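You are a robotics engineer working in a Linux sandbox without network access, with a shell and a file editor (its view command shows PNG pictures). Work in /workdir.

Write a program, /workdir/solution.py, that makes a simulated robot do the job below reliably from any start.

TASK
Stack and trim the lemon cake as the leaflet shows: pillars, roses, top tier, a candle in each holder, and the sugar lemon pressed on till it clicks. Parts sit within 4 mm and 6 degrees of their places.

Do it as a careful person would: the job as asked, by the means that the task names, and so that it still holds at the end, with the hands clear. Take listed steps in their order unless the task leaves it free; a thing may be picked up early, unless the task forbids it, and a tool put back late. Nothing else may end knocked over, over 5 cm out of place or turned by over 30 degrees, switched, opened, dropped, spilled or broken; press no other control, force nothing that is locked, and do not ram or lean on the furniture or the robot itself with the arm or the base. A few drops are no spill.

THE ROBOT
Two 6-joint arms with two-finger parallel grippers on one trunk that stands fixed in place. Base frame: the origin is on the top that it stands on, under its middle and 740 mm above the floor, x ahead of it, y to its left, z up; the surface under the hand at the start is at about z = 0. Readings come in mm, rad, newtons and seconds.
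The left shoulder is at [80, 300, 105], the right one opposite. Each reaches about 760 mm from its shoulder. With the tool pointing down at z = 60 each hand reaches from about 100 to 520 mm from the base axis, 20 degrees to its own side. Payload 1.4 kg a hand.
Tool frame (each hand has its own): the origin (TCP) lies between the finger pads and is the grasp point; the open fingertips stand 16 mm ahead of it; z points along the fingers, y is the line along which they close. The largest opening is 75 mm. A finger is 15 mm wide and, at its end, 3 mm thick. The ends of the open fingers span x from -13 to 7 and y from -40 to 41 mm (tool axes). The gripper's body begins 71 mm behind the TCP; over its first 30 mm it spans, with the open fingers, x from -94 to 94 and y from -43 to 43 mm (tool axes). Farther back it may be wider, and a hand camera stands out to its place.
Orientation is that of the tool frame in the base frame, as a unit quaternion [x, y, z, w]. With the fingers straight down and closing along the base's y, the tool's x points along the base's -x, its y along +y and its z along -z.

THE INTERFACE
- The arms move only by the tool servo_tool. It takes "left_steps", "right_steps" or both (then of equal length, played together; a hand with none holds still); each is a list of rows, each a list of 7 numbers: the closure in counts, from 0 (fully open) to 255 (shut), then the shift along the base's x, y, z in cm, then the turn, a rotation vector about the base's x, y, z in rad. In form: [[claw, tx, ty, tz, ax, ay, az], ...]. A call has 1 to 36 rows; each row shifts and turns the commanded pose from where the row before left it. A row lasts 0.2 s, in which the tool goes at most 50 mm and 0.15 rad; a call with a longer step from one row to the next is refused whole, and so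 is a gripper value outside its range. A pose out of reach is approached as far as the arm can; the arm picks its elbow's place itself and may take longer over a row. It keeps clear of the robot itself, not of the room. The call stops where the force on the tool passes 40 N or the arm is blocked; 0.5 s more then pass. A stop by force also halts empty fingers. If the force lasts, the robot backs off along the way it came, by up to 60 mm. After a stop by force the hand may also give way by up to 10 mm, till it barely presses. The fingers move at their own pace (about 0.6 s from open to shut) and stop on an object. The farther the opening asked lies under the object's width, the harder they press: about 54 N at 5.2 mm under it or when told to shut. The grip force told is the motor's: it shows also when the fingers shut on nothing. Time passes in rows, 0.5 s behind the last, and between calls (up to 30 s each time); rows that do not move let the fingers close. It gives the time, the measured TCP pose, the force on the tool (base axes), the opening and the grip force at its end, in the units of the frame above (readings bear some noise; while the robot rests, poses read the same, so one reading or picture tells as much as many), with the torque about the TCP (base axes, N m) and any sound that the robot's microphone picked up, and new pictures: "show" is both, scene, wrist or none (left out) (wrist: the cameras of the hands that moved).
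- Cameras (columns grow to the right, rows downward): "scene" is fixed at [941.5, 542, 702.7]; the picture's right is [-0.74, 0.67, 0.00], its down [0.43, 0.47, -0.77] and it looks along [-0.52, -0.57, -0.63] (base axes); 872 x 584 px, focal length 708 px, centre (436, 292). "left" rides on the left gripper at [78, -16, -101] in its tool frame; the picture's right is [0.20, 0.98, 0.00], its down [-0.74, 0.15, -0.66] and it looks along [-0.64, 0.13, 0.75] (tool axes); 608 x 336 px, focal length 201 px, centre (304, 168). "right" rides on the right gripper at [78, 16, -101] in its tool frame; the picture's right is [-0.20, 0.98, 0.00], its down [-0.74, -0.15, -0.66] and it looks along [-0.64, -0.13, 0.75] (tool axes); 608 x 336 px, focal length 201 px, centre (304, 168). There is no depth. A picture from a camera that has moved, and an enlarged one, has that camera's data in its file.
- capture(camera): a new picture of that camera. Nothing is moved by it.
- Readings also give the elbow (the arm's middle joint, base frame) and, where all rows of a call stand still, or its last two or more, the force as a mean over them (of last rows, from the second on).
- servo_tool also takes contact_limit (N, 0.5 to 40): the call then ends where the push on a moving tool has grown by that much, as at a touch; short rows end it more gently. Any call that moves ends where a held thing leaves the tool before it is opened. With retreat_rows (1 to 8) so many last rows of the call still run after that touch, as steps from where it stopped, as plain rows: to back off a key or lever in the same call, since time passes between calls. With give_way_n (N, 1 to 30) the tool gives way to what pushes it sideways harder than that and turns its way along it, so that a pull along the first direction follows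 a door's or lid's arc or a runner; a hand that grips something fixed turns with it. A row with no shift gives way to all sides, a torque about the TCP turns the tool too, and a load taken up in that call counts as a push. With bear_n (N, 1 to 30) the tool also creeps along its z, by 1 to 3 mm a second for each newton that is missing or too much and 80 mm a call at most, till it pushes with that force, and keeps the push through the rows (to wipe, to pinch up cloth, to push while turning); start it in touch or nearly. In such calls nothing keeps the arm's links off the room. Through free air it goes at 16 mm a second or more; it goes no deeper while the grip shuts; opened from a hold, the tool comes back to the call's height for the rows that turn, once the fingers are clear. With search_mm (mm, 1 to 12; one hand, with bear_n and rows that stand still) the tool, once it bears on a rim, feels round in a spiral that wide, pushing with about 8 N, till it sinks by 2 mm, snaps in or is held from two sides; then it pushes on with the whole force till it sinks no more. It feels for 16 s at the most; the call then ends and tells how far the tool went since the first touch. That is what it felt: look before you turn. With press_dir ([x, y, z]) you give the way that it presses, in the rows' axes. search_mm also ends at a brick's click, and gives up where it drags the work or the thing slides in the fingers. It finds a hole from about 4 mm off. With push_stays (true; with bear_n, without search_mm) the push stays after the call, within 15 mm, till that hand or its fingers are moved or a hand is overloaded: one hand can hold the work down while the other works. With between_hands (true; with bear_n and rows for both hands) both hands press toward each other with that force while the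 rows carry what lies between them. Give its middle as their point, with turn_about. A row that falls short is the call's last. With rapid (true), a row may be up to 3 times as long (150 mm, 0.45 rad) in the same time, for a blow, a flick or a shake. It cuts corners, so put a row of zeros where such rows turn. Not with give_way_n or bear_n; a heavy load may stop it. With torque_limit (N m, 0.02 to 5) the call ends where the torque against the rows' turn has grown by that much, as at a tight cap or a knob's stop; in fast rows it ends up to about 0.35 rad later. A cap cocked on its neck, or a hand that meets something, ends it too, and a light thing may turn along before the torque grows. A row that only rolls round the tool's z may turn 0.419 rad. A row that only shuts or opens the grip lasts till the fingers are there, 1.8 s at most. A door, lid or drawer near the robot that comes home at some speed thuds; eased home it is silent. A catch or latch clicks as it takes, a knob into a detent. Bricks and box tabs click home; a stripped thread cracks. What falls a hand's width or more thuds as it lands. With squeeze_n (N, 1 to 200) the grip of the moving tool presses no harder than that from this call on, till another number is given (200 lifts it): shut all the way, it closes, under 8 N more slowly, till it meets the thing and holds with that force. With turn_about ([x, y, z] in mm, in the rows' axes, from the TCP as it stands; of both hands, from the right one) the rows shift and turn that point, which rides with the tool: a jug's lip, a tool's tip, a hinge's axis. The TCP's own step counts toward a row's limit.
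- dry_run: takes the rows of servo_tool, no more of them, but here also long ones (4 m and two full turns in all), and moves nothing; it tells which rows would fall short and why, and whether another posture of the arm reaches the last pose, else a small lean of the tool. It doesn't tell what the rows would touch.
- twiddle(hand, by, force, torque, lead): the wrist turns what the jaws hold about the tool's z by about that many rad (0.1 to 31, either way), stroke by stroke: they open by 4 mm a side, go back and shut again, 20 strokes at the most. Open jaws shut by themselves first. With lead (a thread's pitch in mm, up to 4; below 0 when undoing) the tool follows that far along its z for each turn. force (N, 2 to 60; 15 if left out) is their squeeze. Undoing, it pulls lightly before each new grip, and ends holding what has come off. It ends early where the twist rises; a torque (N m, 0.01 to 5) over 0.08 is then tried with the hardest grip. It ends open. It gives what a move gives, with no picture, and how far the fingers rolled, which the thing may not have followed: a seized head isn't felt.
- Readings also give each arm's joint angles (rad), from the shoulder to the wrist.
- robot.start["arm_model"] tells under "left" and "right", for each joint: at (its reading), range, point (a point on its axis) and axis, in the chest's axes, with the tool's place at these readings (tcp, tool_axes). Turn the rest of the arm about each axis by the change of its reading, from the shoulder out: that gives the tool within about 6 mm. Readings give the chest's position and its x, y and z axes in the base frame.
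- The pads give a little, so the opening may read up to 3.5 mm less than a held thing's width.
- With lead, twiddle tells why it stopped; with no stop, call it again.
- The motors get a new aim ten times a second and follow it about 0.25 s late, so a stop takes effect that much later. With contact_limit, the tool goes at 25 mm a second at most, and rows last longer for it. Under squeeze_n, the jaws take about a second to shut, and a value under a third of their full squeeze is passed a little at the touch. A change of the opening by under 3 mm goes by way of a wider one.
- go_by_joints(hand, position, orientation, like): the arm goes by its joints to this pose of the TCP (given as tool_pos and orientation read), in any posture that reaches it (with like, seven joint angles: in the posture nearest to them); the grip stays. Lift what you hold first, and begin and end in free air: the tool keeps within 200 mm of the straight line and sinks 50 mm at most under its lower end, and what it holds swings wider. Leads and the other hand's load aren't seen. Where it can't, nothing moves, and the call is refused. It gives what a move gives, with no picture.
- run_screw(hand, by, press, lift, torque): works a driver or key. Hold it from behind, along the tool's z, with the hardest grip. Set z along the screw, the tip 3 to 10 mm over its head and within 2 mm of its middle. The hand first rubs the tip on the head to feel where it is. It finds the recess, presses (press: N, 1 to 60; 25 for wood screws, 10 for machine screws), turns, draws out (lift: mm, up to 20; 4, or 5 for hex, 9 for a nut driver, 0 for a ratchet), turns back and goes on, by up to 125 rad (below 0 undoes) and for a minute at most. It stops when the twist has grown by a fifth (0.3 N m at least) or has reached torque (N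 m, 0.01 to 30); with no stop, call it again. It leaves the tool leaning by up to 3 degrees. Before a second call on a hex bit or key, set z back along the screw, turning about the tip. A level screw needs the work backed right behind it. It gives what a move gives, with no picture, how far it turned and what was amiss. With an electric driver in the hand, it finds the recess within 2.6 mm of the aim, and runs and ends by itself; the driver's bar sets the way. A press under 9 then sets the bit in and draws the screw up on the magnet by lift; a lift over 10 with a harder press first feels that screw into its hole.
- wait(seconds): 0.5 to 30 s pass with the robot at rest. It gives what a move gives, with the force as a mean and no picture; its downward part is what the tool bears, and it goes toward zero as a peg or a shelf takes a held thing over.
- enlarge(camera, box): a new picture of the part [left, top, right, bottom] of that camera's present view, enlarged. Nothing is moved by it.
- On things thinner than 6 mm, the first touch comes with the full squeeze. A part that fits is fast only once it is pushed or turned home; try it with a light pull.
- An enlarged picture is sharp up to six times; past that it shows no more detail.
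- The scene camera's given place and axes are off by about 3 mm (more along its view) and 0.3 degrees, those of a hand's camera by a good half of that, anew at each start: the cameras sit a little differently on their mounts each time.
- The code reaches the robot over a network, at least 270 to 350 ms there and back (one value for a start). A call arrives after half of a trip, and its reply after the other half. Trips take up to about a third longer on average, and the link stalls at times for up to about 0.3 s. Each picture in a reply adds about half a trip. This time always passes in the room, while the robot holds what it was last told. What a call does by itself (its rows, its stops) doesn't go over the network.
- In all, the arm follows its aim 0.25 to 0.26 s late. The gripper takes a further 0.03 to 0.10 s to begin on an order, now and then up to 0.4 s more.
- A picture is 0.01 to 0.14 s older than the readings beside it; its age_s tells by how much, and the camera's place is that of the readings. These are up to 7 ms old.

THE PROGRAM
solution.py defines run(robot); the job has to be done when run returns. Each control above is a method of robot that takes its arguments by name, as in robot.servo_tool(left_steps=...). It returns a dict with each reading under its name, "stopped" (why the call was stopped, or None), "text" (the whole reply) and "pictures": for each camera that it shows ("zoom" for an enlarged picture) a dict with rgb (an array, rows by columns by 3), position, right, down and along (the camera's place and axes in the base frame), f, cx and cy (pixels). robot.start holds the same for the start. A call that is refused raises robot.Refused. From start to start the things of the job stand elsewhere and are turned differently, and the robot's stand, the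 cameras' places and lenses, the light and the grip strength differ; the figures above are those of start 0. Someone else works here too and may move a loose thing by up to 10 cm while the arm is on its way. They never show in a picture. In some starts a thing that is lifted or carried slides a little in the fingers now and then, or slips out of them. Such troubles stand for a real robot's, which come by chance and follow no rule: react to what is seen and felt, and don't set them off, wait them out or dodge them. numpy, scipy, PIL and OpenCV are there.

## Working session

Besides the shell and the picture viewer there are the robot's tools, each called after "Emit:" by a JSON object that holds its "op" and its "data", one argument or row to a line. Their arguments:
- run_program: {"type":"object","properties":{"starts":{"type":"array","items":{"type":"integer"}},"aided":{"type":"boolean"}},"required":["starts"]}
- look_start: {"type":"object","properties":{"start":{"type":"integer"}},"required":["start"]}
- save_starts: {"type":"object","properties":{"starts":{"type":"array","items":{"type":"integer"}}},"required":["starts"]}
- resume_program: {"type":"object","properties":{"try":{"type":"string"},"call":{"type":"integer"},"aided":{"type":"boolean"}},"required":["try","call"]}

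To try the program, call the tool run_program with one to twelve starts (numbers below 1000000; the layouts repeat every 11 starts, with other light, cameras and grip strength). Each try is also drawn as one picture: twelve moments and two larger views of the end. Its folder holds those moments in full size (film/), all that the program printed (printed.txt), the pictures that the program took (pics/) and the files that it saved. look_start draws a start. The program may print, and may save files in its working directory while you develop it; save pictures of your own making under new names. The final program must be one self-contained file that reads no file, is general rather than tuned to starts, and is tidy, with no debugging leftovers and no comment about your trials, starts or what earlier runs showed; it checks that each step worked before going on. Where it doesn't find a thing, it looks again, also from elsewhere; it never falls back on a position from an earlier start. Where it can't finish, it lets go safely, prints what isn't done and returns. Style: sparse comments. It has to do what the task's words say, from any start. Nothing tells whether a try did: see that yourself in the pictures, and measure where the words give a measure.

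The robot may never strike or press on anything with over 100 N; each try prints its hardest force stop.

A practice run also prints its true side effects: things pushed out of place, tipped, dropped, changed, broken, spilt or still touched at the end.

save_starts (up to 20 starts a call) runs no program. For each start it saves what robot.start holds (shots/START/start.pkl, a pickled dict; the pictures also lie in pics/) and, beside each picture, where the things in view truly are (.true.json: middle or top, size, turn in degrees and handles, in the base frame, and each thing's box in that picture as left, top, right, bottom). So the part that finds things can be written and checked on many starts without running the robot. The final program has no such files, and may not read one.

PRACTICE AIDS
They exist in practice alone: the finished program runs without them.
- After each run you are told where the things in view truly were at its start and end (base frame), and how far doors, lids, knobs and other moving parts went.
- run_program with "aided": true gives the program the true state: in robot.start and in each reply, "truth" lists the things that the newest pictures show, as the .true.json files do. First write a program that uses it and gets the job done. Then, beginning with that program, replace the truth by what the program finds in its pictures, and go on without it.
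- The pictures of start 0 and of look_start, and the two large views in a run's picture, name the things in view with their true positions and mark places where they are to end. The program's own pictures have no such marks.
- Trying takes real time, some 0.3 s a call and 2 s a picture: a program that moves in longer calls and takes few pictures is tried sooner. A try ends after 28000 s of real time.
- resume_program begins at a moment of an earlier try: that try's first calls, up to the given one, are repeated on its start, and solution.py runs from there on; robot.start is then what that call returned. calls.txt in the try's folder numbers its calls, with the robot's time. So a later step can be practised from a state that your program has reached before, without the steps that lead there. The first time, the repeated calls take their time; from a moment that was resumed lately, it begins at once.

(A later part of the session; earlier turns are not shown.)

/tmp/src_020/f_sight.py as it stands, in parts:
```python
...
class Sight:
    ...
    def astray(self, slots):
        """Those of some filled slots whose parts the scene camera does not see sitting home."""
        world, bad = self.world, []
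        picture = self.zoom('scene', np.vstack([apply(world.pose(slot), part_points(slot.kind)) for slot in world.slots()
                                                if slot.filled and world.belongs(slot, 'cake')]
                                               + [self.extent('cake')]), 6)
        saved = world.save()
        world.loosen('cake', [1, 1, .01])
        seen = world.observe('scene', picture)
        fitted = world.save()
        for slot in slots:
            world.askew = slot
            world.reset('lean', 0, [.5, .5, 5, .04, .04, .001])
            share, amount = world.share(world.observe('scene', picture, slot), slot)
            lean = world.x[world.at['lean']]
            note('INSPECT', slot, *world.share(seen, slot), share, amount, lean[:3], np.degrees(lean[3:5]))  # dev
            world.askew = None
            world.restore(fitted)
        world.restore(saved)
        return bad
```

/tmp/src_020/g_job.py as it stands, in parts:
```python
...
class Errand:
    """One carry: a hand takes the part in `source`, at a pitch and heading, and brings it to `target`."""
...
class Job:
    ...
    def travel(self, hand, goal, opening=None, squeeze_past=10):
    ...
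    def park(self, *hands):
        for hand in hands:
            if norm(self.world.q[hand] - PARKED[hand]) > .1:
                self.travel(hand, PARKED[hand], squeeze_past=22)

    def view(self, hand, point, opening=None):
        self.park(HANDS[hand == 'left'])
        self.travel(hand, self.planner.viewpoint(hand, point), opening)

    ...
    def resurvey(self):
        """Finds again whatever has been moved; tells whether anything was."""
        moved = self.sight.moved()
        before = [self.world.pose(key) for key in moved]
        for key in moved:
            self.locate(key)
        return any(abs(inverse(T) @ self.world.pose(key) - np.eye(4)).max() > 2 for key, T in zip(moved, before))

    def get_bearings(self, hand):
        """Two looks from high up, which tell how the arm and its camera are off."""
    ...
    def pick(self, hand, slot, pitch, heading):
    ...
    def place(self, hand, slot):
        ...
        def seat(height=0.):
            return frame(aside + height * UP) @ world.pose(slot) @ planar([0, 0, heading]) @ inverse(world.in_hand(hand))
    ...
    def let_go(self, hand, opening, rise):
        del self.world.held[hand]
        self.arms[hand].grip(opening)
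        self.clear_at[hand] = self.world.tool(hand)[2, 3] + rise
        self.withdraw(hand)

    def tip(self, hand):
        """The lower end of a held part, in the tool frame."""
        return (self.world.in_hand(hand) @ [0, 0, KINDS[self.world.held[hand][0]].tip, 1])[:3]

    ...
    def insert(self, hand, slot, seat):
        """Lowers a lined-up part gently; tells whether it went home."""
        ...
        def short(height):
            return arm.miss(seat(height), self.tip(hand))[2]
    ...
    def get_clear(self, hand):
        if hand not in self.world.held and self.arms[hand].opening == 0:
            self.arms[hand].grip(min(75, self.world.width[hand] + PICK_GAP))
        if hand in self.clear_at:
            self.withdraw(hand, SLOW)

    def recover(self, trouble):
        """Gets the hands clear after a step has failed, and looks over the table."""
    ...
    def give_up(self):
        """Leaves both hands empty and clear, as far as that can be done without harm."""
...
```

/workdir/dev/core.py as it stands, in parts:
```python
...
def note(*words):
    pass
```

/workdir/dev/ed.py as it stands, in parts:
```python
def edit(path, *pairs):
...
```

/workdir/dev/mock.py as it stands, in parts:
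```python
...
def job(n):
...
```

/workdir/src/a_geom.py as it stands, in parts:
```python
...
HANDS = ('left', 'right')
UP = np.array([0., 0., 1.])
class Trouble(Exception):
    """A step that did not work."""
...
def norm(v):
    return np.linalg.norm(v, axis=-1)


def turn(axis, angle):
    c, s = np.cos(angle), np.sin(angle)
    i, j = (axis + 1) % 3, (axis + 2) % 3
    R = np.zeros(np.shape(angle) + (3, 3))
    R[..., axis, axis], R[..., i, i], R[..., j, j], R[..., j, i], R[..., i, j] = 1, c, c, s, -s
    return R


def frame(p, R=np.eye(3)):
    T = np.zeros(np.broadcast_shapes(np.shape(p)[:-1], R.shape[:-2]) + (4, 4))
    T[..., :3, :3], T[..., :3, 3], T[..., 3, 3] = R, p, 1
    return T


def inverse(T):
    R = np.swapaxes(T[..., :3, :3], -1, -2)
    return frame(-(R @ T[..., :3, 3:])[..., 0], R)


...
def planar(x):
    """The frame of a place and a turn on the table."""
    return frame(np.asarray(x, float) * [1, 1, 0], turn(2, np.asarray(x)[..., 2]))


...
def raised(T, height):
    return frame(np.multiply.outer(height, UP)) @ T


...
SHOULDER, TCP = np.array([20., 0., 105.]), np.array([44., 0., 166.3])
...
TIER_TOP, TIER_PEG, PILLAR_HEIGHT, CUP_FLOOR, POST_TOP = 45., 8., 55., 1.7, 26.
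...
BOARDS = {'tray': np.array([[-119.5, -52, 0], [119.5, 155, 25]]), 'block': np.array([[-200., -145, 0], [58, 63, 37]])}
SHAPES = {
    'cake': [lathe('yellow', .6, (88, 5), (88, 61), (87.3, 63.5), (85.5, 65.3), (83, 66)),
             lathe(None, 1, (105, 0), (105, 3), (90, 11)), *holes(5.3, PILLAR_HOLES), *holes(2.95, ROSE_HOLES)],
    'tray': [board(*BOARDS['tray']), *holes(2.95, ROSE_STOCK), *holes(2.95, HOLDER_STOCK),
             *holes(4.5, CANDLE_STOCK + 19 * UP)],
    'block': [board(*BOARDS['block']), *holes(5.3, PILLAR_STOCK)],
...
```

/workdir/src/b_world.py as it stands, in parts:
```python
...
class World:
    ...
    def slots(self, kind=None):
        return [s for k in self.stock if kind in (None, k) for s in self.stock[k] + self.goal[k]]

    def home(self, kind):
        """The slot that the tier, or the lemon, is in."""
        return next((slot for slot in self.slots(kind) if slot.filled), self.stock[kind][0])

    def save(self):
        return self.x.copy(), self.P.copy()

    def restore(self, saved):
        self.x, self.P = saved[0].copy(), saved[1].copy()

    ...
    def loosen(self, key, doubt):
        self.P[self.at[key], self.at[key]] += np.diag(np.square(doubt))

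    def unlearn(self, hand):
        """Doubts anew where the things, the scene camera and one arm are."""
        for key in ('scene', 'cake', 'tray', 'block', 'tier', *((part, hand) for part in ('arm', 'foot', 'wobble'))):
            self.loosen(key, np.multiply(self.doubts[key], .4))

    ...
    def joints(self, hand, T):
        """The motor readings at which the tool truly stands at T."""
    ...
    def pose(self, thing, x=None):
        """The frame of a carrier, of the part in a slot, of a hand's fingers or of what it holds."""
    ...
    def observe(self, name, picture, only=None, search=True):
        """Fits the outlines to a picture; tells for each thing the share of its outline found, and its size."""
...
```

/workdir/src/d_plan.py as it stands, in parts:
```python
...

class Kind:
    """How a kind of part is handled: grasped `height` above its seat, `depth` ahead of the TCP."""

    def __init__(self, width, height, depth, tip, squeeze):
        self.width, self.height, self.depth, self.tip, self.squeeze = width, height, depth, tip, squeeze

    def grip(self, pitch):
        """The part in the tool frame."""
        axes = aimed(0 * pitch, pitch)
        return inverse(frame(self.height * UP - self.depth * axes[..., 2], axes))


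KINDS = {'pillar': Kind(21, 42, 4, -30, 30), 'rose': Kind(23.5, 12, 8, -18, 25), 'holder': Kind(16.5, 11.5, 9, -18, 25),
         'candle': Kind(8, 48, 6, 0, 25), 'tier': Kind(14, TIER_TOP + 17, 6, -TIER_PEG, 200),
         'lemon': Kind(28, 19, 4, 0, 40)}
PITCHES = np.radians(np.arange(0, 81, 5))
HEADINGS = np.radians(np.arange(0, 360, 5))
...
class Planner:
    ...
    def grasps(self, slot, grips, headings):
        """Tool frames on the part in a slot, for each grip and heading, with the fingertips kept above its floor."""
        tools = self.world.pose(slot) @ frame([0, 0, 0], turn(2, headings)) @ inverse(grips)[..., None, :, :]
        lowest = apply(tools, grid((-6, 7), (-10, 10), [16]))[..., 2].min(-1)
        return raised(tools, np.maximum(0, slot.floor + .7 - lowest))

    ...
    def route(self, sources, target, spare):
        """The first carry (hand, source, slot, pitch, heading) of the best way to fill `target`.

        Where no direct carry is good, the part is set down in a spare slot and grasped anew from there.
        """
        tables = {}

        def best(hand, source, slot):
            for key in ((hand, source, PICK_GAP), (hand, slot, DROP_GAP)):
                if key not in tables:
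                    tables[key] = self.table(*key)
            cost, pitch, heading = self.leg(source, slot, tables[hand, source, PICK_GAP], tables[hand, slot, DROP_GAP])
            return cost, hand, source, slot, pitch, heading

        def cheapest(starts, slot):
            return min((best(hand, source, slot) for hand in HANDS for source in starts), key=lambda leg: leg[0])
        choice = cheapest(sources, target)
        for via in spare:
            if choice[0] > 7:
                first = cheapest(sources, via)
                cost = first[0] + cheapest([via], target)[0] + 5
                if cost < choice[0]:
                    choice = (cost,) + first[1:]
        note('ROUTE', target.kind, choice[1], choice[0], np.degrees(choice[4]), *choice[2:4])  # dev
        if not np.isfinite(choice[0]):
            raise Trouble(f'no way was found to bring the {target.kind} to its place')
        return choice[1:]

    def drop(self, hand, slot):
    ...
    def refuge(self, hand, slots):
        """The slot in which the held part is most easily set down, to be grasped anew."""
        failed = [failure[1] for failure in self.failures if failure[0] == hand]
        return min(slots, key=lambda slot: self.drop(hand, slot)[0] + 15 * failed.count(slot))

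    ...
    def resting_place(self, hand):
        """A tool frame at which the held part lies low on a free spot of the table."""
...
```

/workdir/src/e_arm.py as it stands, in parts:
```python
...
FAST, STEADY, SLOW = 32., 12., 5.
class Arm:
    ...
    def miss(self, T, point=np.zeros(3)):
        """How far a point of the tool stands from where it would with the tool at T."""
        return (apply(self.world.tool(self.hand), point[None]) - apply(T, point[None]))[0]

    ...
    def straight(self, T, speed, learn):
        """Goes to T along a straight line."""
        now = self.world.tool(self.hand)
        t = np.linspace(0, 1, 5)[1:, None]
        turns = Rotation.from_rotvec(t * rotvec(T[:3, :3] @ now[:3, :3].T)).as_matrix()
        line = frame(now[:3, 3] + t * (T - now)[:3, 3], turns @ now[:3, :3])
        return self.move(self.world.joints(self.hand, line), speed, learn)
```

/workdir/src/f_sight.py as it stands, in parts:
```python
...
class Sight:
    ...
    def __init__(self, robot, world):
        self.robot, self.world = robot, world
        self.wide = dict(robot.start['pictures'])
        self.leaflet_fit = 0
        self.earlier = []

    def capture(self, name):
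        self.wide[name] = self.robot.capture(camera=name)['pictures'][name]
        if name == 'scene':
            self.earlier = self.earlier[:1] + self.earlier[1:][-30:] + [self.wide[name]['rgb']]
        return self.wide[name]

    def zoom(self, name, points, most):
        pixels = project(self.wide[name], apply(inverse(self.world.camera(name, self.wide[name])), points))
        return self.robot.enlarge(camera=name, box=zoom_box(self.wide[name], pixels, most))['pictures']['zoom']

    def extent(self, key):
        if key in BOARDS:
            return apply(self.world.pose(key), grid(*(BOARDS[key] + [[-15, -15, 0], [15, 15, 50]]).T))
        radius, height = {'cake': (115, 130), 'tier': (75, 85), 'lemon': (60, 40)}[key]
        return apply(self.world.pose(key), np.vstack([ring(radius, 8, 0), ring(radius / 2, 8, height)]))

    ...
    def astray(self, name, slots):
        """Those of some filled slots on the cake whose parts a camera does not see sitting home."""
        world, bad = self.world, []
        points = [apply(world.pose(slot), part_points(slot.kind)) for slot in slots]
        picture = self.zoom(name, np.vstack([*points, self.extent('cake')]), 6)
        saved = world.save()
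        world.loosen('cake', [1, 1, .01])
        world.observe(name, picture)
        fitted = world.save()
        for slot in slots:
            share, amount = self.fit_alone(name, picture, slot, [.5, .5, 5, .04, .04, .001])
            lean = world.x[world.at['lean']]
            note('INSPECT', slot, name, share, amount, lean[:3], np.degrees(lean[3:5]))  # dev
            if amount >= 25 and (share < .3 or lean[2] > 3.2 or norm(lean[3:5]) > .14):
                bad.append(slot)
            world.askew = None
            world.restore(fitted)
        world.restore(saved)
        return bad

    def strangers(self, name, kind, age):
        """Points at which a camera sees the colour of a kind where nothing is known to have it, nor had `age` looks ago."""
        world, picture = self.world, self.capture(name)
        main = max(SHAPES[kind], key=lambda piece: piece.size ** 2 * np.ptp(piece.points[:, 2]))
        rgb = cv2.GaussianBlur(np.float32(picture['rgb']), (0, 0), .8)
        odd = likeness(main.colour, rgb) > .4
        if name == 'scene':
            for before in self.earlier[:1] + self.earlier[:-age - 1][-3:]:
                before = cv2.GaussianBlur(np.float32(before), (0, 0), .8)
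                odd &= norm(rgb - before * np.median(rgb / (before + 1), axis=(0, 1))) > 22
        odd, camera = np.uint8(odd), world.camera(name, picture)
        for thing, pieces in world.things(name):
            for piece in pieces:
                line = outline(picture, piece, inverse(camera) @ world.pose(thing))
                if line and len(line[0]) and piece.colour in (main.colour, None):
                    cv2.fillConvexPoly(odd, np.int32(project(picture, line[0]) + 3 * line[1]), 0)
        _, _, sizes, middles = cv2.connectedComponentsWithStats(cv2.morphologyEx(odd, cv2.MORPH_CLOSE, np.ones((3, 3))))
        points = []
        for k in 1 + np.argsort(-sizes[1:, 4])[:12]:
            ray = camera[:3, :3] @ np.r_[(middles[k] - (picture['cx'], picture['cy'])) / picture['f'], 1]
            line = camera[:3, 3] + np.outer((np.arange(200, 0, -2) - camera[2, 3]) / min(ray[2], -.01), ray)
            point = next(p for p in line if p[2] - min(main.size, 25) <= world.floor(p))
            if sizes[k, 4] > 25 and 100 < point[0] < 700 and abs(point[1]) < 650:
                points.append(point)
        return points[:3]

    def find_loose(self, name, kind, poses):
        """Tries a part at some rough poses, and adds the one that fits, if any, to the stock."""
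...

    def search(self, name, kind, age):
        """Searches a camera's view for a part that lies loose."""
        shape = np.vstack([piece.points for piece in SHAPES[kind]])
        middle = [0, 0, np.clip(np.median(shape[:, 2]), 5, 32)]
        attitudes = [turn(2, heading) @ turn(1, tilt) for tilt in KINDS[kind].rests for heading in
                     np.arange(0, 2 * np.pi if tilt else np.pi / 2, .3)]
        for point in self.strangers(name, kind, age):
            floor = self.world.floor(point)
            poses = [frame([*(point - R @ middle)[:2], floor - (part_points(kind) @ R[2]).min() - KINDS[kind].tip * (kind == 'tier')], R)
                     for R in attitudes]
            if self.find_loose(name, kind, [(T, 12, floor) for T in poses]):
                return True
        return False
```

```bash
cd /workdir; cat src/g_job.py
```

```text
# ---------------------------------------------------------------- the job

class Errand:
    """One carry: a hand takes the part in `source`, at a pitch and heading, and brings it to `target`."""

    def __init__(self, hand, source, target, pitch, heading):
        self.hand, self.source, self.target, self.pitch, self.heading = hand, source, target, pitch, heading
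        self.failures = 0


class Job:
    def __init__(self, robot):
        self.world = World(robot.start)
        self.planner, self.sight = Planner(self.world), Sight(robot, self.world)
        self.arms = {hand: Arm(robot, self.world, hand) for hand in HANDS}
        self.errand = self.bare_sag = None
        self.clear_at = {}
        self.setbacks = Trouble, robot.Refused, np.linalg.LinAlgError

    def travel(self, hand, goal, opening=None, squeeze_past=10):
        arm = self.arms[hand]
        if opening is not None:
            arm.opening = opening
        path, lack = self.planner.way(hand, goal, max(self.world.width[hand], arm.opening))
        note('travel', hand, lack)  # dev
        if lack > squeeze_past:
            raise Trouble(f'the {hand} arm has no free way')
        if not arm.move(path, FAST if lack < 10 else STEADY, .7):
            raise Trouble(f'the {hand} arm was stopped on its way')

    def park(self, *hands):
        for hand in hands:
            if norm(self.world.q[hand] - PARKED[hand]) > .1:
                self.travel(hand, PARKED[hand], squeeze_past=22)

    def view(self, hand, point, opening=None):
        self.park(HANDS[hand == 'left'])
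        self.travel(hand, self.planner.viewpoint(hand, point), opening)

    def approach(self, hand, slot, low, opening=None):
        """Brings a hand to a lookout above the tool frame `low` and makes sure that all is as it was."""
        self.park(HANDS[hand == 'left'])
        width = self.world.width[hand] if opening is None else opening
        self.travel(hand, self.planner.lookout(hand, low, width, self.planner.obstacles(slot)), opening)
        if self.resurvey():
            raise Changed('something was moved')
        self.clear_at[hand] = low[2, 3]
        self.check(hand, slot, 60)

    def check(self, hand, slot, radius=45):
        """Looks at a slot from above it, and ends the step if its plan no longer holds."""
        if self.sight.look(hand, slot, radius):
            raise Changed(f'the {slot.kind} slid in the fingers')
        if self.arms[hand].leaning and self.planner.berth[hand] < 8:
            self.planner.berth[hand] += 4
            raise Trouble(f'the {hand} arm touches the leaflet')

    def withdraw(self, hand, speed=STEADY):
        """Rises straight out from among the parts, then on to a lookout."""
        world, arm = self.world, self.arms[hand]
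        rise = self.clear_at.pop(hand) - world.tool(hand)[2, 3]
        if rise > 2:
            top = raised(world.tool(hand), rise)
            arm.straight(top, speed, .7)
            if arm.miss(top)[2] < -3:
                arm.settle(top, 3, tries=3)
        goal = self.planner.lookout(hand, world.tool(hand), world.width[hand], self.planner.obstacles())
        arm.move([goal], STEADY, .7)

    def locate(self, key):
        """Finds a thing with the scene camera, then with the arms out of its way, then from the hands."""
        if self.sight.find('scene', key):
            return
        self.park(*HANDS)
        if self.sight.find('scene', key):
            return
        for hand in HANDS:
            self.view(hand, self.sight.extent(key).mean(0))
            if self.sight.find(hand, key):
                return
        raise Trouble(f'the {key} was not found')

    def survey(self):
        world, sight = self.world, self.sight
        picture = sight.capture('scene')
        middles = {'cake': (450, 0), 'tray': (480, 320), 'block': (420, -260)}
        for key, middle in middles.items():
            world.reset(key, (*middle, np.pi / 2), [30, 30, .3])
        for key in middles:
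            sight.sweep('scene', picture, key, 260)
        sight.follow_leaflet(picture)
        for key in (*middles, 'tier', 'lemon'):
            saved = world.save()
            if not sight.pin_down('scene', key):
                world.restore(saved)
                self.locate(key)

    def resurvey(self):
        """Finds again whatever has been moved; tells whether anything was."""
        moved = self.sight.moved()
        before = [self.world.pose(key) for key in moved]
        for key in moved:
            self.locate(key)
        return any(abs(inverse(T) @ self.world.pose(key) - np.eye(4)).max() > 2 for key, T in zip(moved, before))

    def get_bearings(self, hand):
        """Two looks from high up, which tell how the arm and its camera are off."""
        world, sight = self.world, self.sight
        for key in ('tray' if hand == 'left' else 'block', 'cake'):
            for _ in range(3):
                self.view(hand, sight.extent(key).mean(0), 40)
                self.resurvey()
                saved = world.save()
                fingers = apply(world.tool(hand), grid([7], (-30, 30), (16, -15)))
                picture = sight.zoom(hand, np.vstack([sight.extent(key), fingers]), 2)
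                share = world.share(world.observe(hand, picture), key)
                note('bearings', hand, key, share)  # dev
                if share[0] > .6:
                    break
                world.restore(saved)
            else:
                raise Trouble(f'the {hand} camera does not see the {key}')

    def pick(self, hand, slot, pitch, heading):
        world, arm, kind = self.world, self.arms[hand], KINDS[slot.kind]

        def grasp(height=0.):
            return raised(world.pose(slot) @ planar([0, 0, heading]) @ inverse(kind.grip(pitch)), height)
        self.approach(hand, slot, grasp(slot.depth + 6), kind.width + PICK_GAP)
        arm.move([world.joints(hand, grasp(slot.depth + 6))], STEADY, .5)
        self.check(hand, slot)
        arm.settle(grasp(slot.depth + 6), 1.5)
        arm.straight(grasp(1), STEADY, .5)
        if arm.settle(grasp(), .9, tries=3) > 4:
            raise Trouble(f'the fingers did not get down to the {slot.kind}')
        note('at grasp', arm.miss(grasp()))  # dev
        arm.grip(0, squeeze_n=kind.squeeze)
        if abs(world.width[hand] - kind.width + 1.5) > 3:
            raise Trouble(f'the grasp missed the {slot.kind}')
        if slot.kind in world.at:
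            world.loosen(slot.kind, [1, 1, .005])
        self.sight.look(hand, slot)
        grip = inverse(world.tool(hand)) @ world.pose(slot)
        note('grasped', world.width[hand], (grip @ [0, 0, kind.height, 1])[:3], grip[1, 2])  # dev
        grip = nudge(np.r_[0, 0, 0, np.cross(grip[:3, 2], [0, -1, 0]) * grip[1, 2]]) @ grip
        grip[1, 3] = 0
        world.take(hand, slot.kind, grip, [.6, .6, .6, .015, .015, .02 if slot.kind == 'tier' else .001])
        slot.filled = False
        self.bare_sag = arm.sag.copy()
        self.clear_at[hand] = world.tool(hand)[2, 3] + slot.depth + 6
        self.withdraw(hand, SLOW)

    def place(self, hand, slot):
        world, arm, kind = self.world, self.arms[hand], KINDS[slot.kind]
        cost, heading = self.planner.drop(hand, slot)
        note('place', cost)  # dev
        if not np.isfinite(cost):
            raise Trouble(f'there is no room to set the {slot.kind} down')
        aside = np.zeros(3)

        def seat(height=0.):
            return frame(aside + height * UP) @ world.pose(slot) @ planar([0, 0, heading]) @ inverse(world.in_hand(hand))
        self.approach(hand, slot, seat(slot.depth + 6))
        arm.move([world.joints(hand, seat(slot.depth + 9))], STEADY, .5)
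        self.check(hand, slot)
        if slot.kind in world.at:
            self.sight.look_across(hand, slot, .5)
        for ahead in (0, 0, 1.5, -1.5):
            aside[:] = ahead * np.cross(world.tool(hand)[:3, 1], UP)
            self.line_up(hand, slot, seat)
            if self.insert(hand, slot, seat):
                break
            arm.straight(seat(slot.depth + 6), SLOW, 0)
            world.loosen_grip(hand, .7)
            self.sight.look(hand, slot)
            self.sight.look_across(hand, slot)
        else:
            raise Trouble(f'the {slot.kind} does not go in')
        slot.filled = True
        if slot.kind in world.at:
            world.reset(slot.kind, 0, [.6, .6, .015])
        self.let_go(hand, kind.width + DROP_GAP, slot.depth / 2 + 10)

    def let_go(self, hand, opening, rise):
        del self.world.held[hand]
        self.arms[hand].grip(opening)
        self.clear_at[hand] = self.world.tool(hand)[2, 3] + rise
        self.withdraw(hand)

    def tip(self, hand):
        """The lower end of a held part, in the tool frame."""
        return (self.world.in_hand(hand) @ [0, 0, KINDS[self.world.held[hand][0]].tip, 1])[:3]

    def line_up(self, hand, slot, seat):
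        arm = self.arms[hand]
        for _ in range(4):
            arm.settle(seat(slot.depth + 3.5), .5, self.tip(hand), 3)
            self.check(hand, slot)
            miss = arm.miss(seat(slot.depth + 3.5), self.tip(hand))
            note('hover', miss)  # dev
            if norm(miss[:2]) < .8 and abs(miss[2]) < 2:
                break

    def insert(self, hand, slot, seat):
        """Lowers a lined-up part gently; tells whether it went home."""
        arm = self.arms[hand]

        def short(height):
            return arm.miss(seat(height), self.tip(hand))[2]
        entered = slot.depth - 6
        arm.straight(seat(entered), SLOW, 0)
        if short(entered) > 2:
            arm.straight(seat(entered - 2), SLOW, 0)
        note('entered', arm.miss(seat(entered), self.tip(hand)), arm.reply[hand + '_ft_force'])  # dev
        if short(entered) > 3:
            self.sight.look(hand, slot)
            if short(entered) > 2.5:
                return False
        if slot.kind == 'tier':
            arm.sag = self.bare_sag.copy()
        snaps, arm.clicked = slot in self.world.goal['lemon'], False
        for push in range(0, 28 if snaps else 7, 3):
            clicked = arm.clicked
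            arm.straight(seat(-push), SLOW, 0)
            note('seated', push, arm.miss(seat(), self.tip(hand)), arm.reply[hand + '_ft_force'])  # dev
            if clicked if snaps else short(0) < 1.5:
                break
        if snaps:
            arm.straight(seat(), SLOW, 0)
        self.sight.look(hand, slot)
        note('home', short(0))  # dev
        return arm.clicked if snaps else short(0) < 3

    def carry(self, goal, later):
        """Brings a part to `goal`, or, on the way there, to one of the places that are filled `later`."""
        world = self.world
        if not world.held:
            waiting = [slot for slot in later if slot.filled]
            sources = waiting or [slot for slot in world.stock[goal.kind] if slot.filled]
            self.errand = None
            self.errand = Errand(*self.planner.route(sources, goal, [] if waiting else later))
            self.pick(self.errand.hand, self.errand.source, self.errand.pitch, self.errand.heading)
        errand = self.errand
        if errand.failures > 1:
            free = [slot for slot in world.stock[goal.kind] + later + [goal] if not slot.filled]
            errand.target = self.planner.refuge(errand.hand, free)
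        self.place(errand.hand, errand.target)

    def get_clear(self, hand):
        if hand not in self.world.held and self.arms[hand].opening == 0:
            self.arms[hand].grip(min(75, self.world.width[hand] + PICK_GAP))
        if hand in self.clear_at:
            self.withdraw(hand, SLOW)

    def recover(self, trouble):
        """Gets the hands clear after a step has failed, and looks over the table."""
        world, errand = self.world, self.errand
        if errand and not isinstance(trouble, Changed):
            errand.failures += 1
            slot = errand.target if world.held else errand.source
            self.planner.failures.append((errand.hand, slot, errand.pitch))
        for hand in HANDS:
            self.get_clear(hand)
        if not isinstance(trouble, Changed):
            self.park(*HANDS)
            self.resurvey()
        if world.lost is not None:  # dev
            note('LOST', world.lost[:3, 3])  # dev
            self.sight.zoom('scene', world.lost[:3, 3] * [1, 1, 0] + ring(150, 8, 30), 6)  # dev
            world.lost = None  # dev

    def fill(self, kind):
        """Fills all places of one kind, the ones that are hardest to get at first."""
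        world = self.world
        side = world.base['right' if world.stock[kind][0].carrier == 'block' else 'left']
        goals = [slot for slot in world.goal[kind] if all(below.filled for below in slot.rests_on)]
        goals.sort(key=lambda slot: -norm(world.pose(slot)[:2, 3] - side[:2] * [1, .4]))
        for index, goal in enumerate(goals):
            trouble = None
            for _ in range(10):
                if goal.filled or not (world.held or any(slot.filled for slot in world.stock[kind] + goals[index + 1:])):
                    break
                try:
                    if trouble:
                        self.recover(trouble)
                    trouble = None
                    self.carry(goal, goals[index + 1:])
                except self.setbacks as error:
                    note('TROUBLE', error)  # dev
                    trouble = error
            if trouble:
                self.recover(trouble)
            if world.held:
                raise Trouble(f'the {kind} could not be set down')
        self.park(*HANDS)
        self.sight.astray([slot for slot in world.slots() if slot.filled and world.belongs(slot, 'cake')])

    def lay_down(self, hand):
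        """Lowers a part that cannot be placed onto a free spot of the table, and lets go."""
        world, planner, kind = self.world, self.planner, self.world.held[hand][0]
        places = world.base[hand] + grid((130, 170, 210, 250), np.arange(-90, 91, 45), [-KINDS[kind].tip])
        room = planner.room(places[:, None] + part_points(kind) * [1, 1, 0] + 20 * UP, planner.obstacles())
        spot = planner.refuge(hand, [Slot(kind, 'room', place, 20) for place in places[room >= min(15, room.max())]])
        seat = world.pose(spot) @ planar([0, 0, planner.drop(hand, spot)[1]]) @ inverse(world.in_hand(hand))
        self.travel(hand, world.joints(hand, raised(seat, 30)))
        self.arms[hand].straight(seat, SLOW, 0)
        self.let_go(hand, KINDS[kind].width + 20, 40)

    def give_up(self):
        """Leaves both hands empty and clear, as far as that can be done without harm."""
        for hand in HANDS:
            with contextlib.suppress(*self.setbacks):
                self.get_clear(hand)
                if hand in self.world.held:
                    self.lay_down(hand)
            with contextlib.suppress(*self.setbacks):
                self.park(hand)

    def work(self):
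        for hand, arm in self.arms.items():
            up = np.maximum(self.world.q[hand] - [0, .25, 0, 0, 0, 0], JOINT_LOW + .1)
            arm.move([up, PARKED[hand]], FAST, .7)
        self.survey()
        for hand in HANDS:
            self.get_bearings(hand)
        for kind in self.world.goal:
            self.fill(kind)

    def run(self):
        try:
            self.work()
        except self.setbacks as setback:
            print('Stopped:', setback)
            self.give_up()
        for kind, slots in self.world.goal.items():
            missing = sum(not slot.filled for slot in slots)
            if missing:
                print(f'Not done: {kind} ({missing} of {len(slots)} not in place)')


def run(robot):
    Job(robot).run()
```

```bash
cd /workdir; cat src/c_survey.py; cat dev/build.sh dev/mk.sh dev/ed.py dev/log.py dev/mock.py; cat dev/off.py; ls; ls dev
```

```text
# ---------------------------------------------------------------- finding things

LEAFLET_SIZE = 420., 297.
LEAFLET_DRAWINGS = [(-154, 220.5, 40, 30, 1), (100, 47.5, 34, 34, 1), (-103, 31.5, 28, 21, 1), (-103, 62.5, 14, 12, 1),
                    (150, 239.5, 12, 9, 1), (150, 202.5, 24, 18, .4), (50, 211.5, 31, 21, .4), (-52, 211.5, 29, 20, .4),
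                    (49, 112.5, 20, 15, .4), (-52, 117.5, 23, 20, .4), (-153, 105.5, 27, 9, .4)]
LEAFLET_AXES = frame([0, 0, 3], np.array([[0, 1, 0], [-.5, 0, .866], [.866, 0, .5]]).T)


def colour_maps(picture):
    rgb = cv2.GaussianBlur(picture['rgb'], (0, 0), .7)
    maps = {colour: likeness(colour, rgb) for colour in (*HUES, 'white')}
    around = cv2.morphologyEx(rgb[..., 0], cv2.MORPH_CLOSE, np.ones((41, 41), np.uint8))
    maps['dark'] = np.clip(3 * (.85 - rgb[..., 0] / (around + 1.)), 0, 1)
    return {colour: np.float32(m) for colour, m in maps.items()}


def find_leaflet(world, picture, guess=None):
    """The leaflet's place and turn from the pattern of its yellow drawings, and how well that fits."""
    rgb = np.float32(picture['rgb'])
    yellow = np.clip(((rgb[..., 0] + rgb[..., 1]) / 2 - rgb[..., 2]) / (rgb.max(-1) + 20) - .2, 0, .3)
    yellow = cv2.GaussianBlur(yellow * np.float32(likeness('yellow', rgb)), (0, 0), 1.5)
    view = inverse(world.camera('scene', picture))
    best, stages = guess, [(4, 3, 12), (1.3, 3, 7)]
    if guess is None:
        best, stages = np.array([280., 0, 0]), [(12, 11, 14)] + stages
    for size, count, spacing in stages:
        points = grid(np.arange(-204, 205, spacing), np.arange(12.5, 294, spacing), [0])
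        pattern = np.max([depth * np.clip(.5 + b / 6 * (1 - norm((points[:, :2] - (u, v)) / (a, b))), 0, 1)
                          for u, v, a, b, depth in LEAFLET_DRAWINGS], 0)
        pattern = (pattern - pattern.mean()) / norm(pattern - pattern.mean())
        steps = np.arange(-count, count + 1) * size
        places, scores = best + grid(steps, steps, steps[abs(steps) <= 5 * size] / 130), []
        for some in np.array_split(places, len(places) // 200):
            seen = sample(yellow, project(picture, apply(view @ planar(some) @ LEAFLET_AXES, points)))
            seen -= seen.mean(1, keepdims=True)
            scores.extend(seen @ pattern / (norm(seen) + 1e-6))
        best = places[np.argmax(scores)]
    return best, max(scores)


def sweep_place(world, name, picture, key, span, step, turns):
    """Tries a thing on a grid of places and turns around its estimate; keeps the one whose colours fit best."""
    alone = [(thing, pieces) for thing, pieces in world.things()
             if world.belongs(thing, key) or getattr(thing, 'carrier', None) == key]
    maps, camera = colour_maps(picture), world.camera(name, picture)
    steps = np.arange(-int(span / step), int(span / step) + 1) * step
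    shifts = grid(steps, steps, [0])
    parent = world.pose(key)[:3, :3] @ turn(2, -world.x[world.at[key]][2])
    moves = (shifts @ parent.T @ camera[:3, :3]).astype(np.float32)
    best = -1, None
    for angle in turns:
        x = world.x.copy()
        x[world.at[key]] += 0, 0, angle
        lines = world.outlines(name, picture, x, alone, clip=False)
        if lines is None:
            continue
        counts = np.bincount(lines['owner'])[lines['owner']]
        chosen = np.argsort(world.rng.exponential(size=len(counts)) * counts ** .3)
        chosen = chosen[lines['size'][chosen] > .7 * step][:200 if len(shifts) > 900 else 500]
        seen, size = lines['seen'][chosen], lines['size'][chosen, None]
        out = np.c_[lines['normals'][chosen], np.zeros(len(seen))]
        inner, outer = (project(picture, np.float32(seen + out * depth) + moves[:, None])
                        for depth in (-np.minimum(.8 * step, .7 * size), .8 * step))
        scores = np.zeros(len(shifts))
        for colour in set(lines['colours'][chosen]):
            cols = lines['colours'][chosen] == colour
            hit = sample(maps[colour], inner[:, cols]) * (1 - .8 * sample(maps[colour], outer[:, cols]))
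            scores += (hit * in_picture(picture, inner[:, cols], 1)).sum(1) / len(seen)
        if scores.max() > best[0]:
            best = scores.max(), x[world.at[key]] + shifts[scores.argmax()]
    if best[1] is not None:
        world.x[world.at[key]] = best[1]
    return best[0]


def zoom_box(picture, pixels, most):
    """The smallest box of the picture's shape around some pixels, enlarged `most` times at most."""
    size = np.array(picture['rgb'].shape[1::-1], float)
    low, high = np.clip([pixels.min(0), pixels.max(0)], 0, size)
    half = size / 2 * np.clip(((high - low) / size).max(), 1 / most, 1)
    middle = np.clip((low + high) / 2, half, size - half)
    return [int(round(v)) for v in (*(middle - half), *(middle + half))]
#!/bin/bash
# build.sh            -> clean solution.py (lines marked '# dev' left out)
# build.sh extras...  -> solution.py with the dev lines and the extras ; dev/core.py always has the dev lines
cd /workdir; cat src/[a-z]_*.py > dev/core.py; printf '\n\ndef note(*words):\n    pass\n' >> dev/core.py
if [ $# = 0 ]; then cat src/[a-z]_*.py | grep -v '  # dev$' > solution.py; else cat dev/core.py "$@" > solution.py; fi
#!/bin/bash
# mk.sh exp.py -> solution.py = program + exp (own run) + logging
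cd /workdir; bash dev/build.sh "$@" dev/dbg.py dev/log.py
def edit(path, *pairs):
    s=open(path).read()
    for a,b in pairs:
        if isinstance(a,tuple):
            i=s.index(a[0]); j=len(s) if a[1] is None else s.index(a[1],i); s=s[:i]+b+s[j:]
        else:
            assert s.count(a)==1,(path,a,s.count(a)); s=s.replace(a,b)
    open(path,'w').write(s)


import pickle, time, traceback, copy, os
np.set_printoptions(precision=2, suppress=True, linewidth=200)
_LOG = {'n': 0, 'calls': 0, 't': 0., 't0': time.time()}
def _w(*words):
    f = lambda w: '%.2f' % w if isinstance(w, float) else tag(w) if isinstance(w, Slot) else str(np.array(w)) if isinstance(w, (tuple, list)) else str(w)
    with open('log.txt', 'a') as o: o.write('%4d %5.0f %s\n' % (_LOG['calls'], _LOG['t'], ' '.join(map(f, words))))
note = _w
_observe = World.observe
def _obs(self, name, picture, *a, **k):
    n = _LOG['n'] = _LOG['n'] + 1
    self.last = None
    if _LOG.get('pic') is not picture:
        _LOG['pic'], _LOG['k'] = picture, n
        cv2.imwrite('i%03d.png' % n, picture['rgb'][..., ::-1])
    before = copy.deepcopy(self)
    r = _observe(self, name, picture, *a, **k)
    cv2.imwrite('o%03d.jpg' % n, overlay(self, picture, str(n)))
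    d = dict(before.__dict__); d['stock'] = {q: [s.filled for s in v] for q, v in d['stock'].items()}; d['goal'] = {q: [s.filled for s in v] for q, v in d['goal'].items()}; d.pop('rng'); d['askew'] = None; d['last'] = None
    pickle.dump((d, name, {q: v for q, v in picture.items() if q != 'rgb'}, _LOG['k'], [x for x in a if not isinstance(x, Slot)], self.x), open('s%03d.pkl' % n, 'wb'))
    _w('  obs', n, name, '%.1f' % self.last[4] if self.last else '-')
    return r
World.observe = _obs
_move = Arm.move
def _mv(self, path, speed, learn=1.):
    w, h = self.world, self.hand; q0 = w.q[h].copy(); sag = self.sag.copy()
    r = _move(self, path, speed, learn)
    T = forward(w.base[h], np.array([q0, path[-1], w.q[h]]))[:, :3, 3]
    f = lambda v, k='%.0f': ' '.join(k % x for x in v)
    with open('moves.txt', 'a') as o:
        o.write('%d %s L%.1f | want %s | miss %s | dq %s | eq %s | sag %s | F %s\n' % (_LOG['calls'], h[0], learn, f(T[1] - T[0], '%.1f'), f(T[2] - T[1], '%.1f'), f((path[-1] - q0) * 1000), f((w.q[h] - path[-1]) * 1000), f(sag * 1000), f(self.reply[h + '_ft_force'])))
    return r
Arm.move = _mv
class _Counted:
    def __init__(s, r): s._r = r; s.start = r.start; s.Refused = r.Refused
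    def __getattr__(s, n):
        def f(**k):
            r = getattr(s._r, n)(**k); _LOG['calls'] += 1; _LOG['t'] = r.get('time', _LOG['t'])
            extra = [l for l in r['text'].split('\n') if not l.startswith(('hardest press', 'stops so far', 'left_', 'right_', 'time', 'chest', 'left joints', 'right joints'))]
            if n == 'go_by_joints': _w('  REPLY anchored')
            if n == 'servo_tool' and (r['stopped'] or extra): _w('  REPLY', r['stopped'], ' | '.join(extra)[:300])
            return r
        return f
_run = run
def run(robot):
    try:
        _run(_Counted(robot))
    except Exception:
        _w(traceback.format_exc()); print(traceback.format_exc()[-150:])
    print('real %.0f s' % (time.time() - _LOG['t0']))
# ideal robot without pictures: checks the logic of Job
from off import *
import core
def pr(*w):
    if w[0]=='travel' and w[2]>4 or w[0] in ('ROUTE','TROUBLE','LOST','STRAY'): print(*[tag(x) if isinstance(x,Slot) else '%.1f'%x if isinstance(x,float) else x for x in w])
core.note=pr
class Robot:
    class Refused(Exception): pass
    def __init__(s,n):
        s.start=start(n); s.r={k:v for k,v in s.start.items() if k!='pictures'}; s.calls=0; s.drop=None
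    def servo_tool(s,**k):
        s.calls+=1
        for h in HANDS:
            for row in k.get(h+'_steps',[]):
                s.r[h+'_tool_pos']=np.array(s.r[h+'_tool_pos'])+10*np.array(row[1:4])
                s.r[h+'_orientation']=(Rotation.from_rotvec(row[4:])*Rotation.from_quat(s.r[h+'_orientation'])).as_quat()
                s.r[h+'_grip_width']=75*(1-row[0]/255) if row[0]<255 else KINDS[s.job.errand.source.kind].width-1.5
                if s.drop and s.drop(s,h): s.r[h+'_grip_width']=0
        return dict(s.r,stopped=None,text='heard: snap')
def job(n):
    R=Robot(n); J=R.job=Job(R); T=truth(n); w=J.world
    core.PLAY[:]=0
    def survey():
        for k in ('cake','tray','block'): w.reset(k,T[k],[1,1,.01])
        J.sight.follow_leaflet(R.start['pictures']['scene'])
    J.survey=survey; J.get_bearings=lambda h:None; S=J.sight
    S.look=S.look_across=S.zoom=lambda *a:None; S.moved=lambda:[]; S.astray=lambda s:[]
    return R,J
if __name__=='__main__':
    R,J=job(int(sys.argv[1])); t=time.time(); J.run(); print(R.calls,time.time()-t,[s.filled for k in J.world.goal.values() for s in k])
import sys,json,glob,pickle,time; sys.path.insert(0,'/workdir/dev')
from core import *
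exec(open('/workdir/dev/dbg.py').read())
np.set_printoptions(precision=2,suppress=True,linewidth=200)
def load(f):
    c={k:np.array(v) if isinstance(v,list) else v for k,v in json.load(open(f[:-4]+'.json')).items()}; c['rgb']=cv2.imread(f)[...,::-1].copy(); return c
def start(s): return pickle.load(open(f'/workdir/shots/{s}/start.pkl','rb'))
def truth(s):
    T=json.load(open(f'/workdir/shots/{s}/pics/000_scene.true.json'))['things']; g=lambda n:[t for t in T if t['name']==n]
    f=lambda n:np.r_[np.mean([t['centre'] for t in g(n)],0)[:2],np.radians(g(n)[0]['yaw'])]
    return dict(cake=f('bottom cake tier'),block=f('cake pillar'),tray=f('sugar rose'))
def fake(S,h,c,w):
    T=frame(c['position'],np.array([c['right'],c['down'],c['along']]).T)@inverse(camera_mount(h)); r=dict(S)
    r[h+'_tool_pos']=T[:3,3]; r[h+'_orientation']=Rotation.from_matrix(T[:3,:3]).as_quat(); r[h+'_grip_width']=w; return r
def sheet(ims,cols,out='/workdir/v/a.png'):
    h=max(i.shape[0] for i in ims); w=max(i.shape[1] for i in ims); M=np.zeros(((len(ims)+cols-1)//cols*h,cols*w,3),np.uint8)
    for k,i in enumerate(ims): M[k//cols*h:k//cols*h+i.shape[0],k%cols*w:k%cols*w+i.shape[1]]=i
    cv2.imwrite(out,M)
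def state(run,n,after=False):
    import os
    d=glob.glob(f'/workdir/runs/{run}*')[0]; W,name,pic,k,args,x=pickle.load(open(f'{d}/s{n:03d}.pkl','rb'))
    w=World(start(0)); stock,goal=W.pop('stock'),W.pop('goal'); w.__dict__.update(W)
    for mine,flags in ((w.stock,stock),(w.goal,goal)):
        for q in mine:
            for s,f in zip(mine[q],flags[q]): s.filled=f
    pic['rgb']=cv2.imread(f'{d}/i{k:03d}.png')[...,::-1].copy()
    if after: w.x=x
    return w,name,pic,args
dev
old
pics
runs
shots
solution.py
src
start0
v
armplot.py
armshape.pkl
armshape.py
build.sh
camerr.pkl
camerr.py
camfit.py
core.py
dbg.py
drift.py
e2.py
e3.py
e4.py
e5.py
e6.py
e7.py
e8.py
e9.py
ed.py
exp_wrist.py
geo1.py
hist.py
inspect_stats.py
kin0.py
leaf.py
leaf2.py
leafroom.py
lem.py
lib.py
log.py
mk.sh
mock.py
montage.py
off.py
plan0.py
plan1.py
plan2.py
postures.py
shapes.py
shapes2.py
simarm.py
skip.py
slides.py
stats.py
t.py
tarm.py
tcheck.py
tile.py
tin.py
tplan.py
troute.py
tslide.py
tslide2.py
```

```bash
cd /workdir; cat > /tmp/e1.py <<'EOF'
import sys; sys.path.insert(0,'dev')
from ed import edit
edit('src/d_plan.py',
(('class Kind:','    def grip(self, pitch)'), '''class Kind:
    """How a kind of part is handled.

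    It is grasped `height` above its seat and `depth` ahead of the TCP, its lower end is at `tip`,
    and if it falls it comes to lie at one of the tilts in `rests`.
    """

    def __init__(self, width, height, depth, tip, squeeze, rests):
        self.width, self.height, self.depth, self.tip, self.squeeze = width, height, depth, tip, squeeze
        self.rests = rests

'''),
(("KINDS = {'pillar'","PITCHES ="), '''KINDS = {'pillar': Kind(21, 42, 4, -30, 30, [1.57]), 'rose': Kind(23.5, 12, 8, -18, 25, [1.15, 1.57]),
         'holder': Kind(16.5, 11.5, 9, -18, 25, [1.25, 1.57]), 'candle': Kind(8, 48, 6, 0, 25, [1.57]),
         'tier': Kind(14, TIER_TOP + 17, 6, -TIER_PEG, 200, [0]), 'lemon': Kind(28, 19, 4, 0, 40, [0, 1.57])}
'''))
edit('src/b_world.py',
('''    def save(self):''','''    def lost(self, kind):
        """Whether a part of this kind is in no known place."""
        return sum(slot.filled for slot in self.slots(kind)) + len(self.held) < len(self.goal[kind])

    def save(self):'''))
edit('src/f_sight.py',
("        self.earlier = []\n","        self.first = None\n"),
('''        if name == 'scene':
            self.earlier = self.earlier[:1] + self.earlier[1:][-30:] + [self.wide[name]['rgb']]
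''',''),
('''        saved = world.save()
        world.loosen('cake', [1, 1, .01])
''','''        saved, askew = world.save(), world.askew
        world.loosen('cake', [1, 1, .01])
'''),
('''            world.askew = None
            world.restore(fitted)
''','''            world.askew = askew
            world.restore(fitted)
'''),
('''Those of some filled slots on the cake whose parts''','''Those of some filled slots whose parts'''),
('''np.vstack([*points, self.extent('cake')]), 6)''','''np.vstack([*points, self.extent(key)]), 6)'''),
('''        world, bad = self.world, []
''','''        world, bad = self.world, []
        key = slots[0].carrier if slots[0].carrier in BOARDS else 'cake'
'''),
("        world.loosen('cake', [1, 1, .01])\n","        world.loosen(key, [1, 1, .01])\n"),
(('    def strangers(','        world, picture = self.world, self.capture(name)'),'''    def strangers(self, name, kind):
        """Points at which a camera newly sees the colour of a kind, though nothing known has it there."""
'''),
(("            for before in self.earlier","        odd, camera ="),'''            before = cv2.GaussianBlur(np.float32(self.first['rgb']), (0, 0), .8)
            odd &= norm(rgb - before * np.median(rgb / (before + 1), axis=(0, 1))) > 22
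'''),
(('    def search(',None),'''    def search(self, name, kind):
        """Searches a camera's view for a part that lies loose."""
        shape = np.vstack([piece.points for piece in SHAPES[kind]])
        middle = [0, 0, np.clip(np.median(shape[:, 2]), 5, 32)]
        shape = np.vstack([shape, KINDS[kind].tip * UP])
        attitudes = [turn(2, heading) @ turn(1, tilt) for tilt in KINDS[kind].rests
                     for heading in np.arange(0, 2 * np.pi if tilt else np.pi / 2, .3)]
        for point in self.strangers(name, kind):
            floor = self.world.floor(point)
            poses = [frame([*(point - R @ middle)[:2], floor - (shape @ R[2]).min()], R) for R in attitudes]
            if self.find_loose(name, kind, [(T, 12, floor) for T in poses]):
                return True
        return False
'''))
edit('src/g_job.py',
("        picture = sight.capture('scene')\n","        picture = sight.first = sight.capture('scene')\n"),
("sight.extent(key).mean(0), 40)","sight.extent(key).mean(0), None if hand in world.held else 40)"),
("raised(world.pose(slot) @ planar([0, 0, heading]) @ inverse(kind.grip(pitch)), height)","raised(self.planner.grasps(slot, kind.grip(pitch), heading)[0], height)"),
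("        if abs(world.width[hand] - kind.width + 1.5) > 3:","        if not .6 * kind.width < world.width[hand] < kind.width + 2:"),
("        slot.filled = False\n","        world.empty(slot)\n"),
("(0, 0, 1.5, -1.5)","(0, 0, 2.5, -2.5)"),
('''            if norm(miss[:2]) < .8 and abs(miss[2]) < 2:
                break
''','''            if norm(miss[:2]) < .8 and abs(miss[2]) < 2:
                return
        if norm(miss[:2]) > 2.5:
            raise Trouble(f'the {slot.kind} could not be lined up')
'''),
("        return arm.clicked if snaps else short(0) < 3\n","        return arm.clicked if snaps else short(0) < 3 and norm(arm.miss(seat(), self.tip(hand))[:2]) < 4\n"),
(('    def carry(','    def get_clear('),'''    def plan(self, goal, later):
        """The next carry toward `goal`: of a part that lies loose or waits on its way, else of one in stock."""
        stock = self.world.stock[goal.kind]
        free = [slot for slot in later if not slot.filled]
        choices = [([slot for slot in stock if slot.carrier == 'room'], free + [slot for slot in stock if not slot.filled]),
                   ([slot for slot in later if slot.filled], []), ([slot for slot in stock if slot.filled], free)]
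        for sources, spare in choices:
            carry = sources and self.planner.route(sources, goal, spare)
            if carry:
                return Errand(*carry)
        return None

    def carry(self, errand, places):
        """Runs an errand; after two failures the part goes to whichever free place is easiest."""
        if not self.world.held:
            self.pick(errand.hand, errand.source, errand.pitch, errand.heading)
        if errand.failures > 1:
            errand.target = self.planner.refuge(errand.hand, [slot for slot in places if not slot.filled])
        self.place(errand.hand, errand.target)

'''),
(('    def recover(','    def give_up('),'''    def recover(self, errand, trouble):
        """Gets the hand clear after an errand has failed, and finds out anew where everything is."""
        world, hand = self.world, errand.hand
        self.get_clear(hand)
        if isinstance(trouble, Changed):
            return
        errand.failures += 1
        self.planner.failures.append((hand, errand.target if world.held else errand.source, errand.pitch))
        self.park(*HANDS)
        self.resurvey()
        world.unlearn(hand)
        for key in ('cake', *BOARDS):
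            world.observe('scene', self.sight.zoom('scene', self.sight.extent(key), 5))
        self.get_bearings(hand)
        if world.held and errand.failures > 3:
            self.lay_down(hand)
        if errand.source.carrier == 'room':
            world.empty(errand.source)
        elif errand.source.filled:
            self.inspect([errand.source])

    def nearest_hand(self, point):
        return min(HANDS, key=lambda hand: norm(point - self.world.base[hand]))

    def inspect(self, slots):
        """Counts as empty those slots whose parts neither the scene camera nor a hand's sees sitting home."""
        self.park(*HANDS)
        for slot in self.sight.astray('scene', slots) if slots else []:
            point = self.world.pose(slot)[:3, 3]
            hand = self.nearest_hand(point)
            self.view(hand, point)
            if self.sight.astray(hand, [slot]):
                self.world.empty(slot)

    def seek(self, kind):
        """Looks for a lost part: in the places for its kind, then all over the table, then from the hands."""
        world, sight = self.world, self.sight
        self.park(*HANDS)
        for slot in world.slots(kind):
            if not slot.filled and all(below.filled for below in slot.rests_on):
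                T = world.pose(slot)
                if sight.find_loose('scene', kind, [(raised(T, rise), slot.depth, T[2, 3]) for rise in (0, 6, 12)]):
                    return
        if sight.search('scene', kind):
            return
        for hand, key in (('left', 'tray'), ('left', 'cake'), ('right', 'block'), ('right', 'cake')):
            self.view(hand, world.pose(key)[:3, 3])
            if sight.search(hand, kind):
                return

    def fill(self, goal, later):
        """Brings a part to `goal`, if need be by way of one of the places that are filled `later`."""
        world, errand = self.world, None
        for _ in range(10):
            if goal.filled:
                return
            try:
                if not world.held:
                    if world.lost(goal.kind):
                        self.seek(goal.kind)
                    errand = self.plan(goal, later)
                    if not errand:
                        return
                self.carry(errand, [*world.stock[goal.kind], *later, goal])
            except self.setbacks as trouble:
                note('TROUBLE', trouble)  # dev
                if errand:
                    with contextlib.suppress(*self.setbacks):
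                        self.recover(errand, trouble)
        if world.held:
            raise Trouble(f'the {goal.kind} could not be set down')

    def mount(self, kind):
        """Fills all places of one kind, those that are hardest to get at first, and inspects the cake."""
        world = self.world
        side = world.base['right' if world.stock[kind][0].carrier == 'block' else 'left']
        for _ in range(3):
            goals = [slot for slot in world.goal[kind] if not slot.filled and all(below.filled for below in slot.rests_on)]
            if not goals:
                return
            goals.sort(key=lambda slot: -norm(world.pose(slot)[:2, 3] - side[:2] * [1, .4]))
            for index, goal in enumerate(goals):
                self.fill(goal, goals[index + 1:])
            self.inspect([slot for slots in world.goal.values() for slot in slots if slot.filled])

    def lay_down(self, hand):
        """Lowers a part that cannot be placed onto a free spot of the table, and lets go."""
        low = self.planner.resting_place(hand)
        self.travel(hand, self.world.joints(hand, raised(low, 30)))
        self.arms[hand].straight(low, SLOW, 0)
        self.let_go(hand, KINDS[self.world.held[hand][0]].width + 20, 40)

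'''),
("            self.fill(kind)\n","            self.mount(kind)\n"),
("        self.errand = self.bare_sag = None\n","        self.bare_sag = None\n"),
)
edit('src/b_world.py',
('''    def lost(self, kind):''','''    def empty(self, slot):
        slot.filled = False
        self.stock[slot.kind] = [s for s in self.stock[slot.kind] if s.filled or s.carrier != 'room']

    def lost(self, kind):'''))
edit('src/d_plan.py',
('''        if not np.isfinite(choice[0]):
            raise Trouble(f'no way was found to bring the {target.kind} to its place')
        return choice[1:]
''','''        return choice[1:] if np.isfinite(choice[0]) else None
'''),
('''of the best way to fill `target`.
''','''of the best way to fill `target`, if there is one.
'''))
edit('dev/mock.py',("S.astray=lambda s:[]","S.astray=lambda n,s:[]"),("KINDS[s.job.errand.source.kind]","KINDS[s.kind]"),
("    return R,J","    pick=J.pick\n    def p(h,slot,*a): R.kind=slot.kind; return pick(h,slot,*a)\n    J.pick=p\n    return R,J"))
EOF
python /tmp/e1.py && bash dev/mk.sh && cd dev && nproc && (for n in 0 1 4; do timeout 560 python mock.py $n > /tmp/mock$n.txt 2>&1 & done; wait; tail -n 30 /tmp/mock0.txt; tail -n 2 /tmp/mock1.txt /tmp/mock4.txt)
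```

```text
2
ROUTE pillar right 5.8 45.0 pil@bl27,-30 pil@ca-28,28
ROUTE pillar left 0.2 45.0 pil@ca-28,28 pil@ca28,-28
ROUTE pillar right 2.7 55.0 pil@bl-27,-30 pil@ca-28,-28
ROUTE pillar right 3.7 60.0 pil@bl-27,30 pil@ca28,28
ROUTE pillar right 1.0 45.0 pil@bl27,30 pil@ca-28,28
ROUTE rose left 23.2 45.0 ros@tr-70,25 ros@ca-34,60
ROUTE rose right 17.7 55.0 ros@ca-34,60 ros@ca-35,-60
ROUTE rose left 13.1 40.0 ros@tr0,25 ros@ca35,-60
ROUTE rose left 5.9 45.0 ros@tr70,25 ros@ca-34,60
ROUTE rose right 0.4 45.0 ros@ca-34,60 ros@ca-70,0
ROUTE rose left 0.0 25.0 ros@tr0,-25 ros@ca70,0
ROUTE rose left 0.5 45.0 ros@tr70,-25 ros@ca-34,60
ROUTE rose left 0.1 30.0 ros@tr-70,-25 ros@ca35,60
ROUTE tier right 1.7 55.0 tie@bl-132,-40 tie@ca0,0
ROUTE holder left 2.9 55.0 hol@tr82,78 hol@ti0,-34
ROUTE holder left 2.3 55.0 hol@tr-82,78 hol@ti-34,0
ROUTE holder left 0.5 40.0 hol@tr-27,78 hol@ti34,0
ROUTE holder left 0.6 40.0 hol@tr27,78 hol@ti0,34
ROUTE candle left 1.4 50.0 can@tr-82,128 can@ti0,-34
ROUTE candle left 1.5 50.0 can@tr82,128 can@ti-34,0
ROUTE candle left 0.8 40.0 can@tr-27,128 can@ti34,0
ROUTE candle left 0.9 40.0 can@tr27,128 can@ti0,34
ROUTE lemon right 7.5 60.0 lem@bl3,-100 lem@ti0,0
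338 111.65293097496033 [True, True, True, True, True, True, True, True, True, True, True, True, True, True, True, True, True, True, True, True]
==> /tmp/mock1.txt <==
ROUTE lemon right 9.5 65.0 lem@bl3,-100 lem@ti0,0
323 107.67318749427795 [True, True, True, True, True, True, True, True, True, True, True, True, True, True, True, True, True, True, True, True]

==> /tmp/mock4.txt <==
ROUTE lemon right 3.8 50.0 lem@bl3,-100 lem@ti0,0
370 113.01266169548035 [True, True, True, True, True, True, True, True, True, True, True, True, True, True, True, True, True, True, True, True]
```

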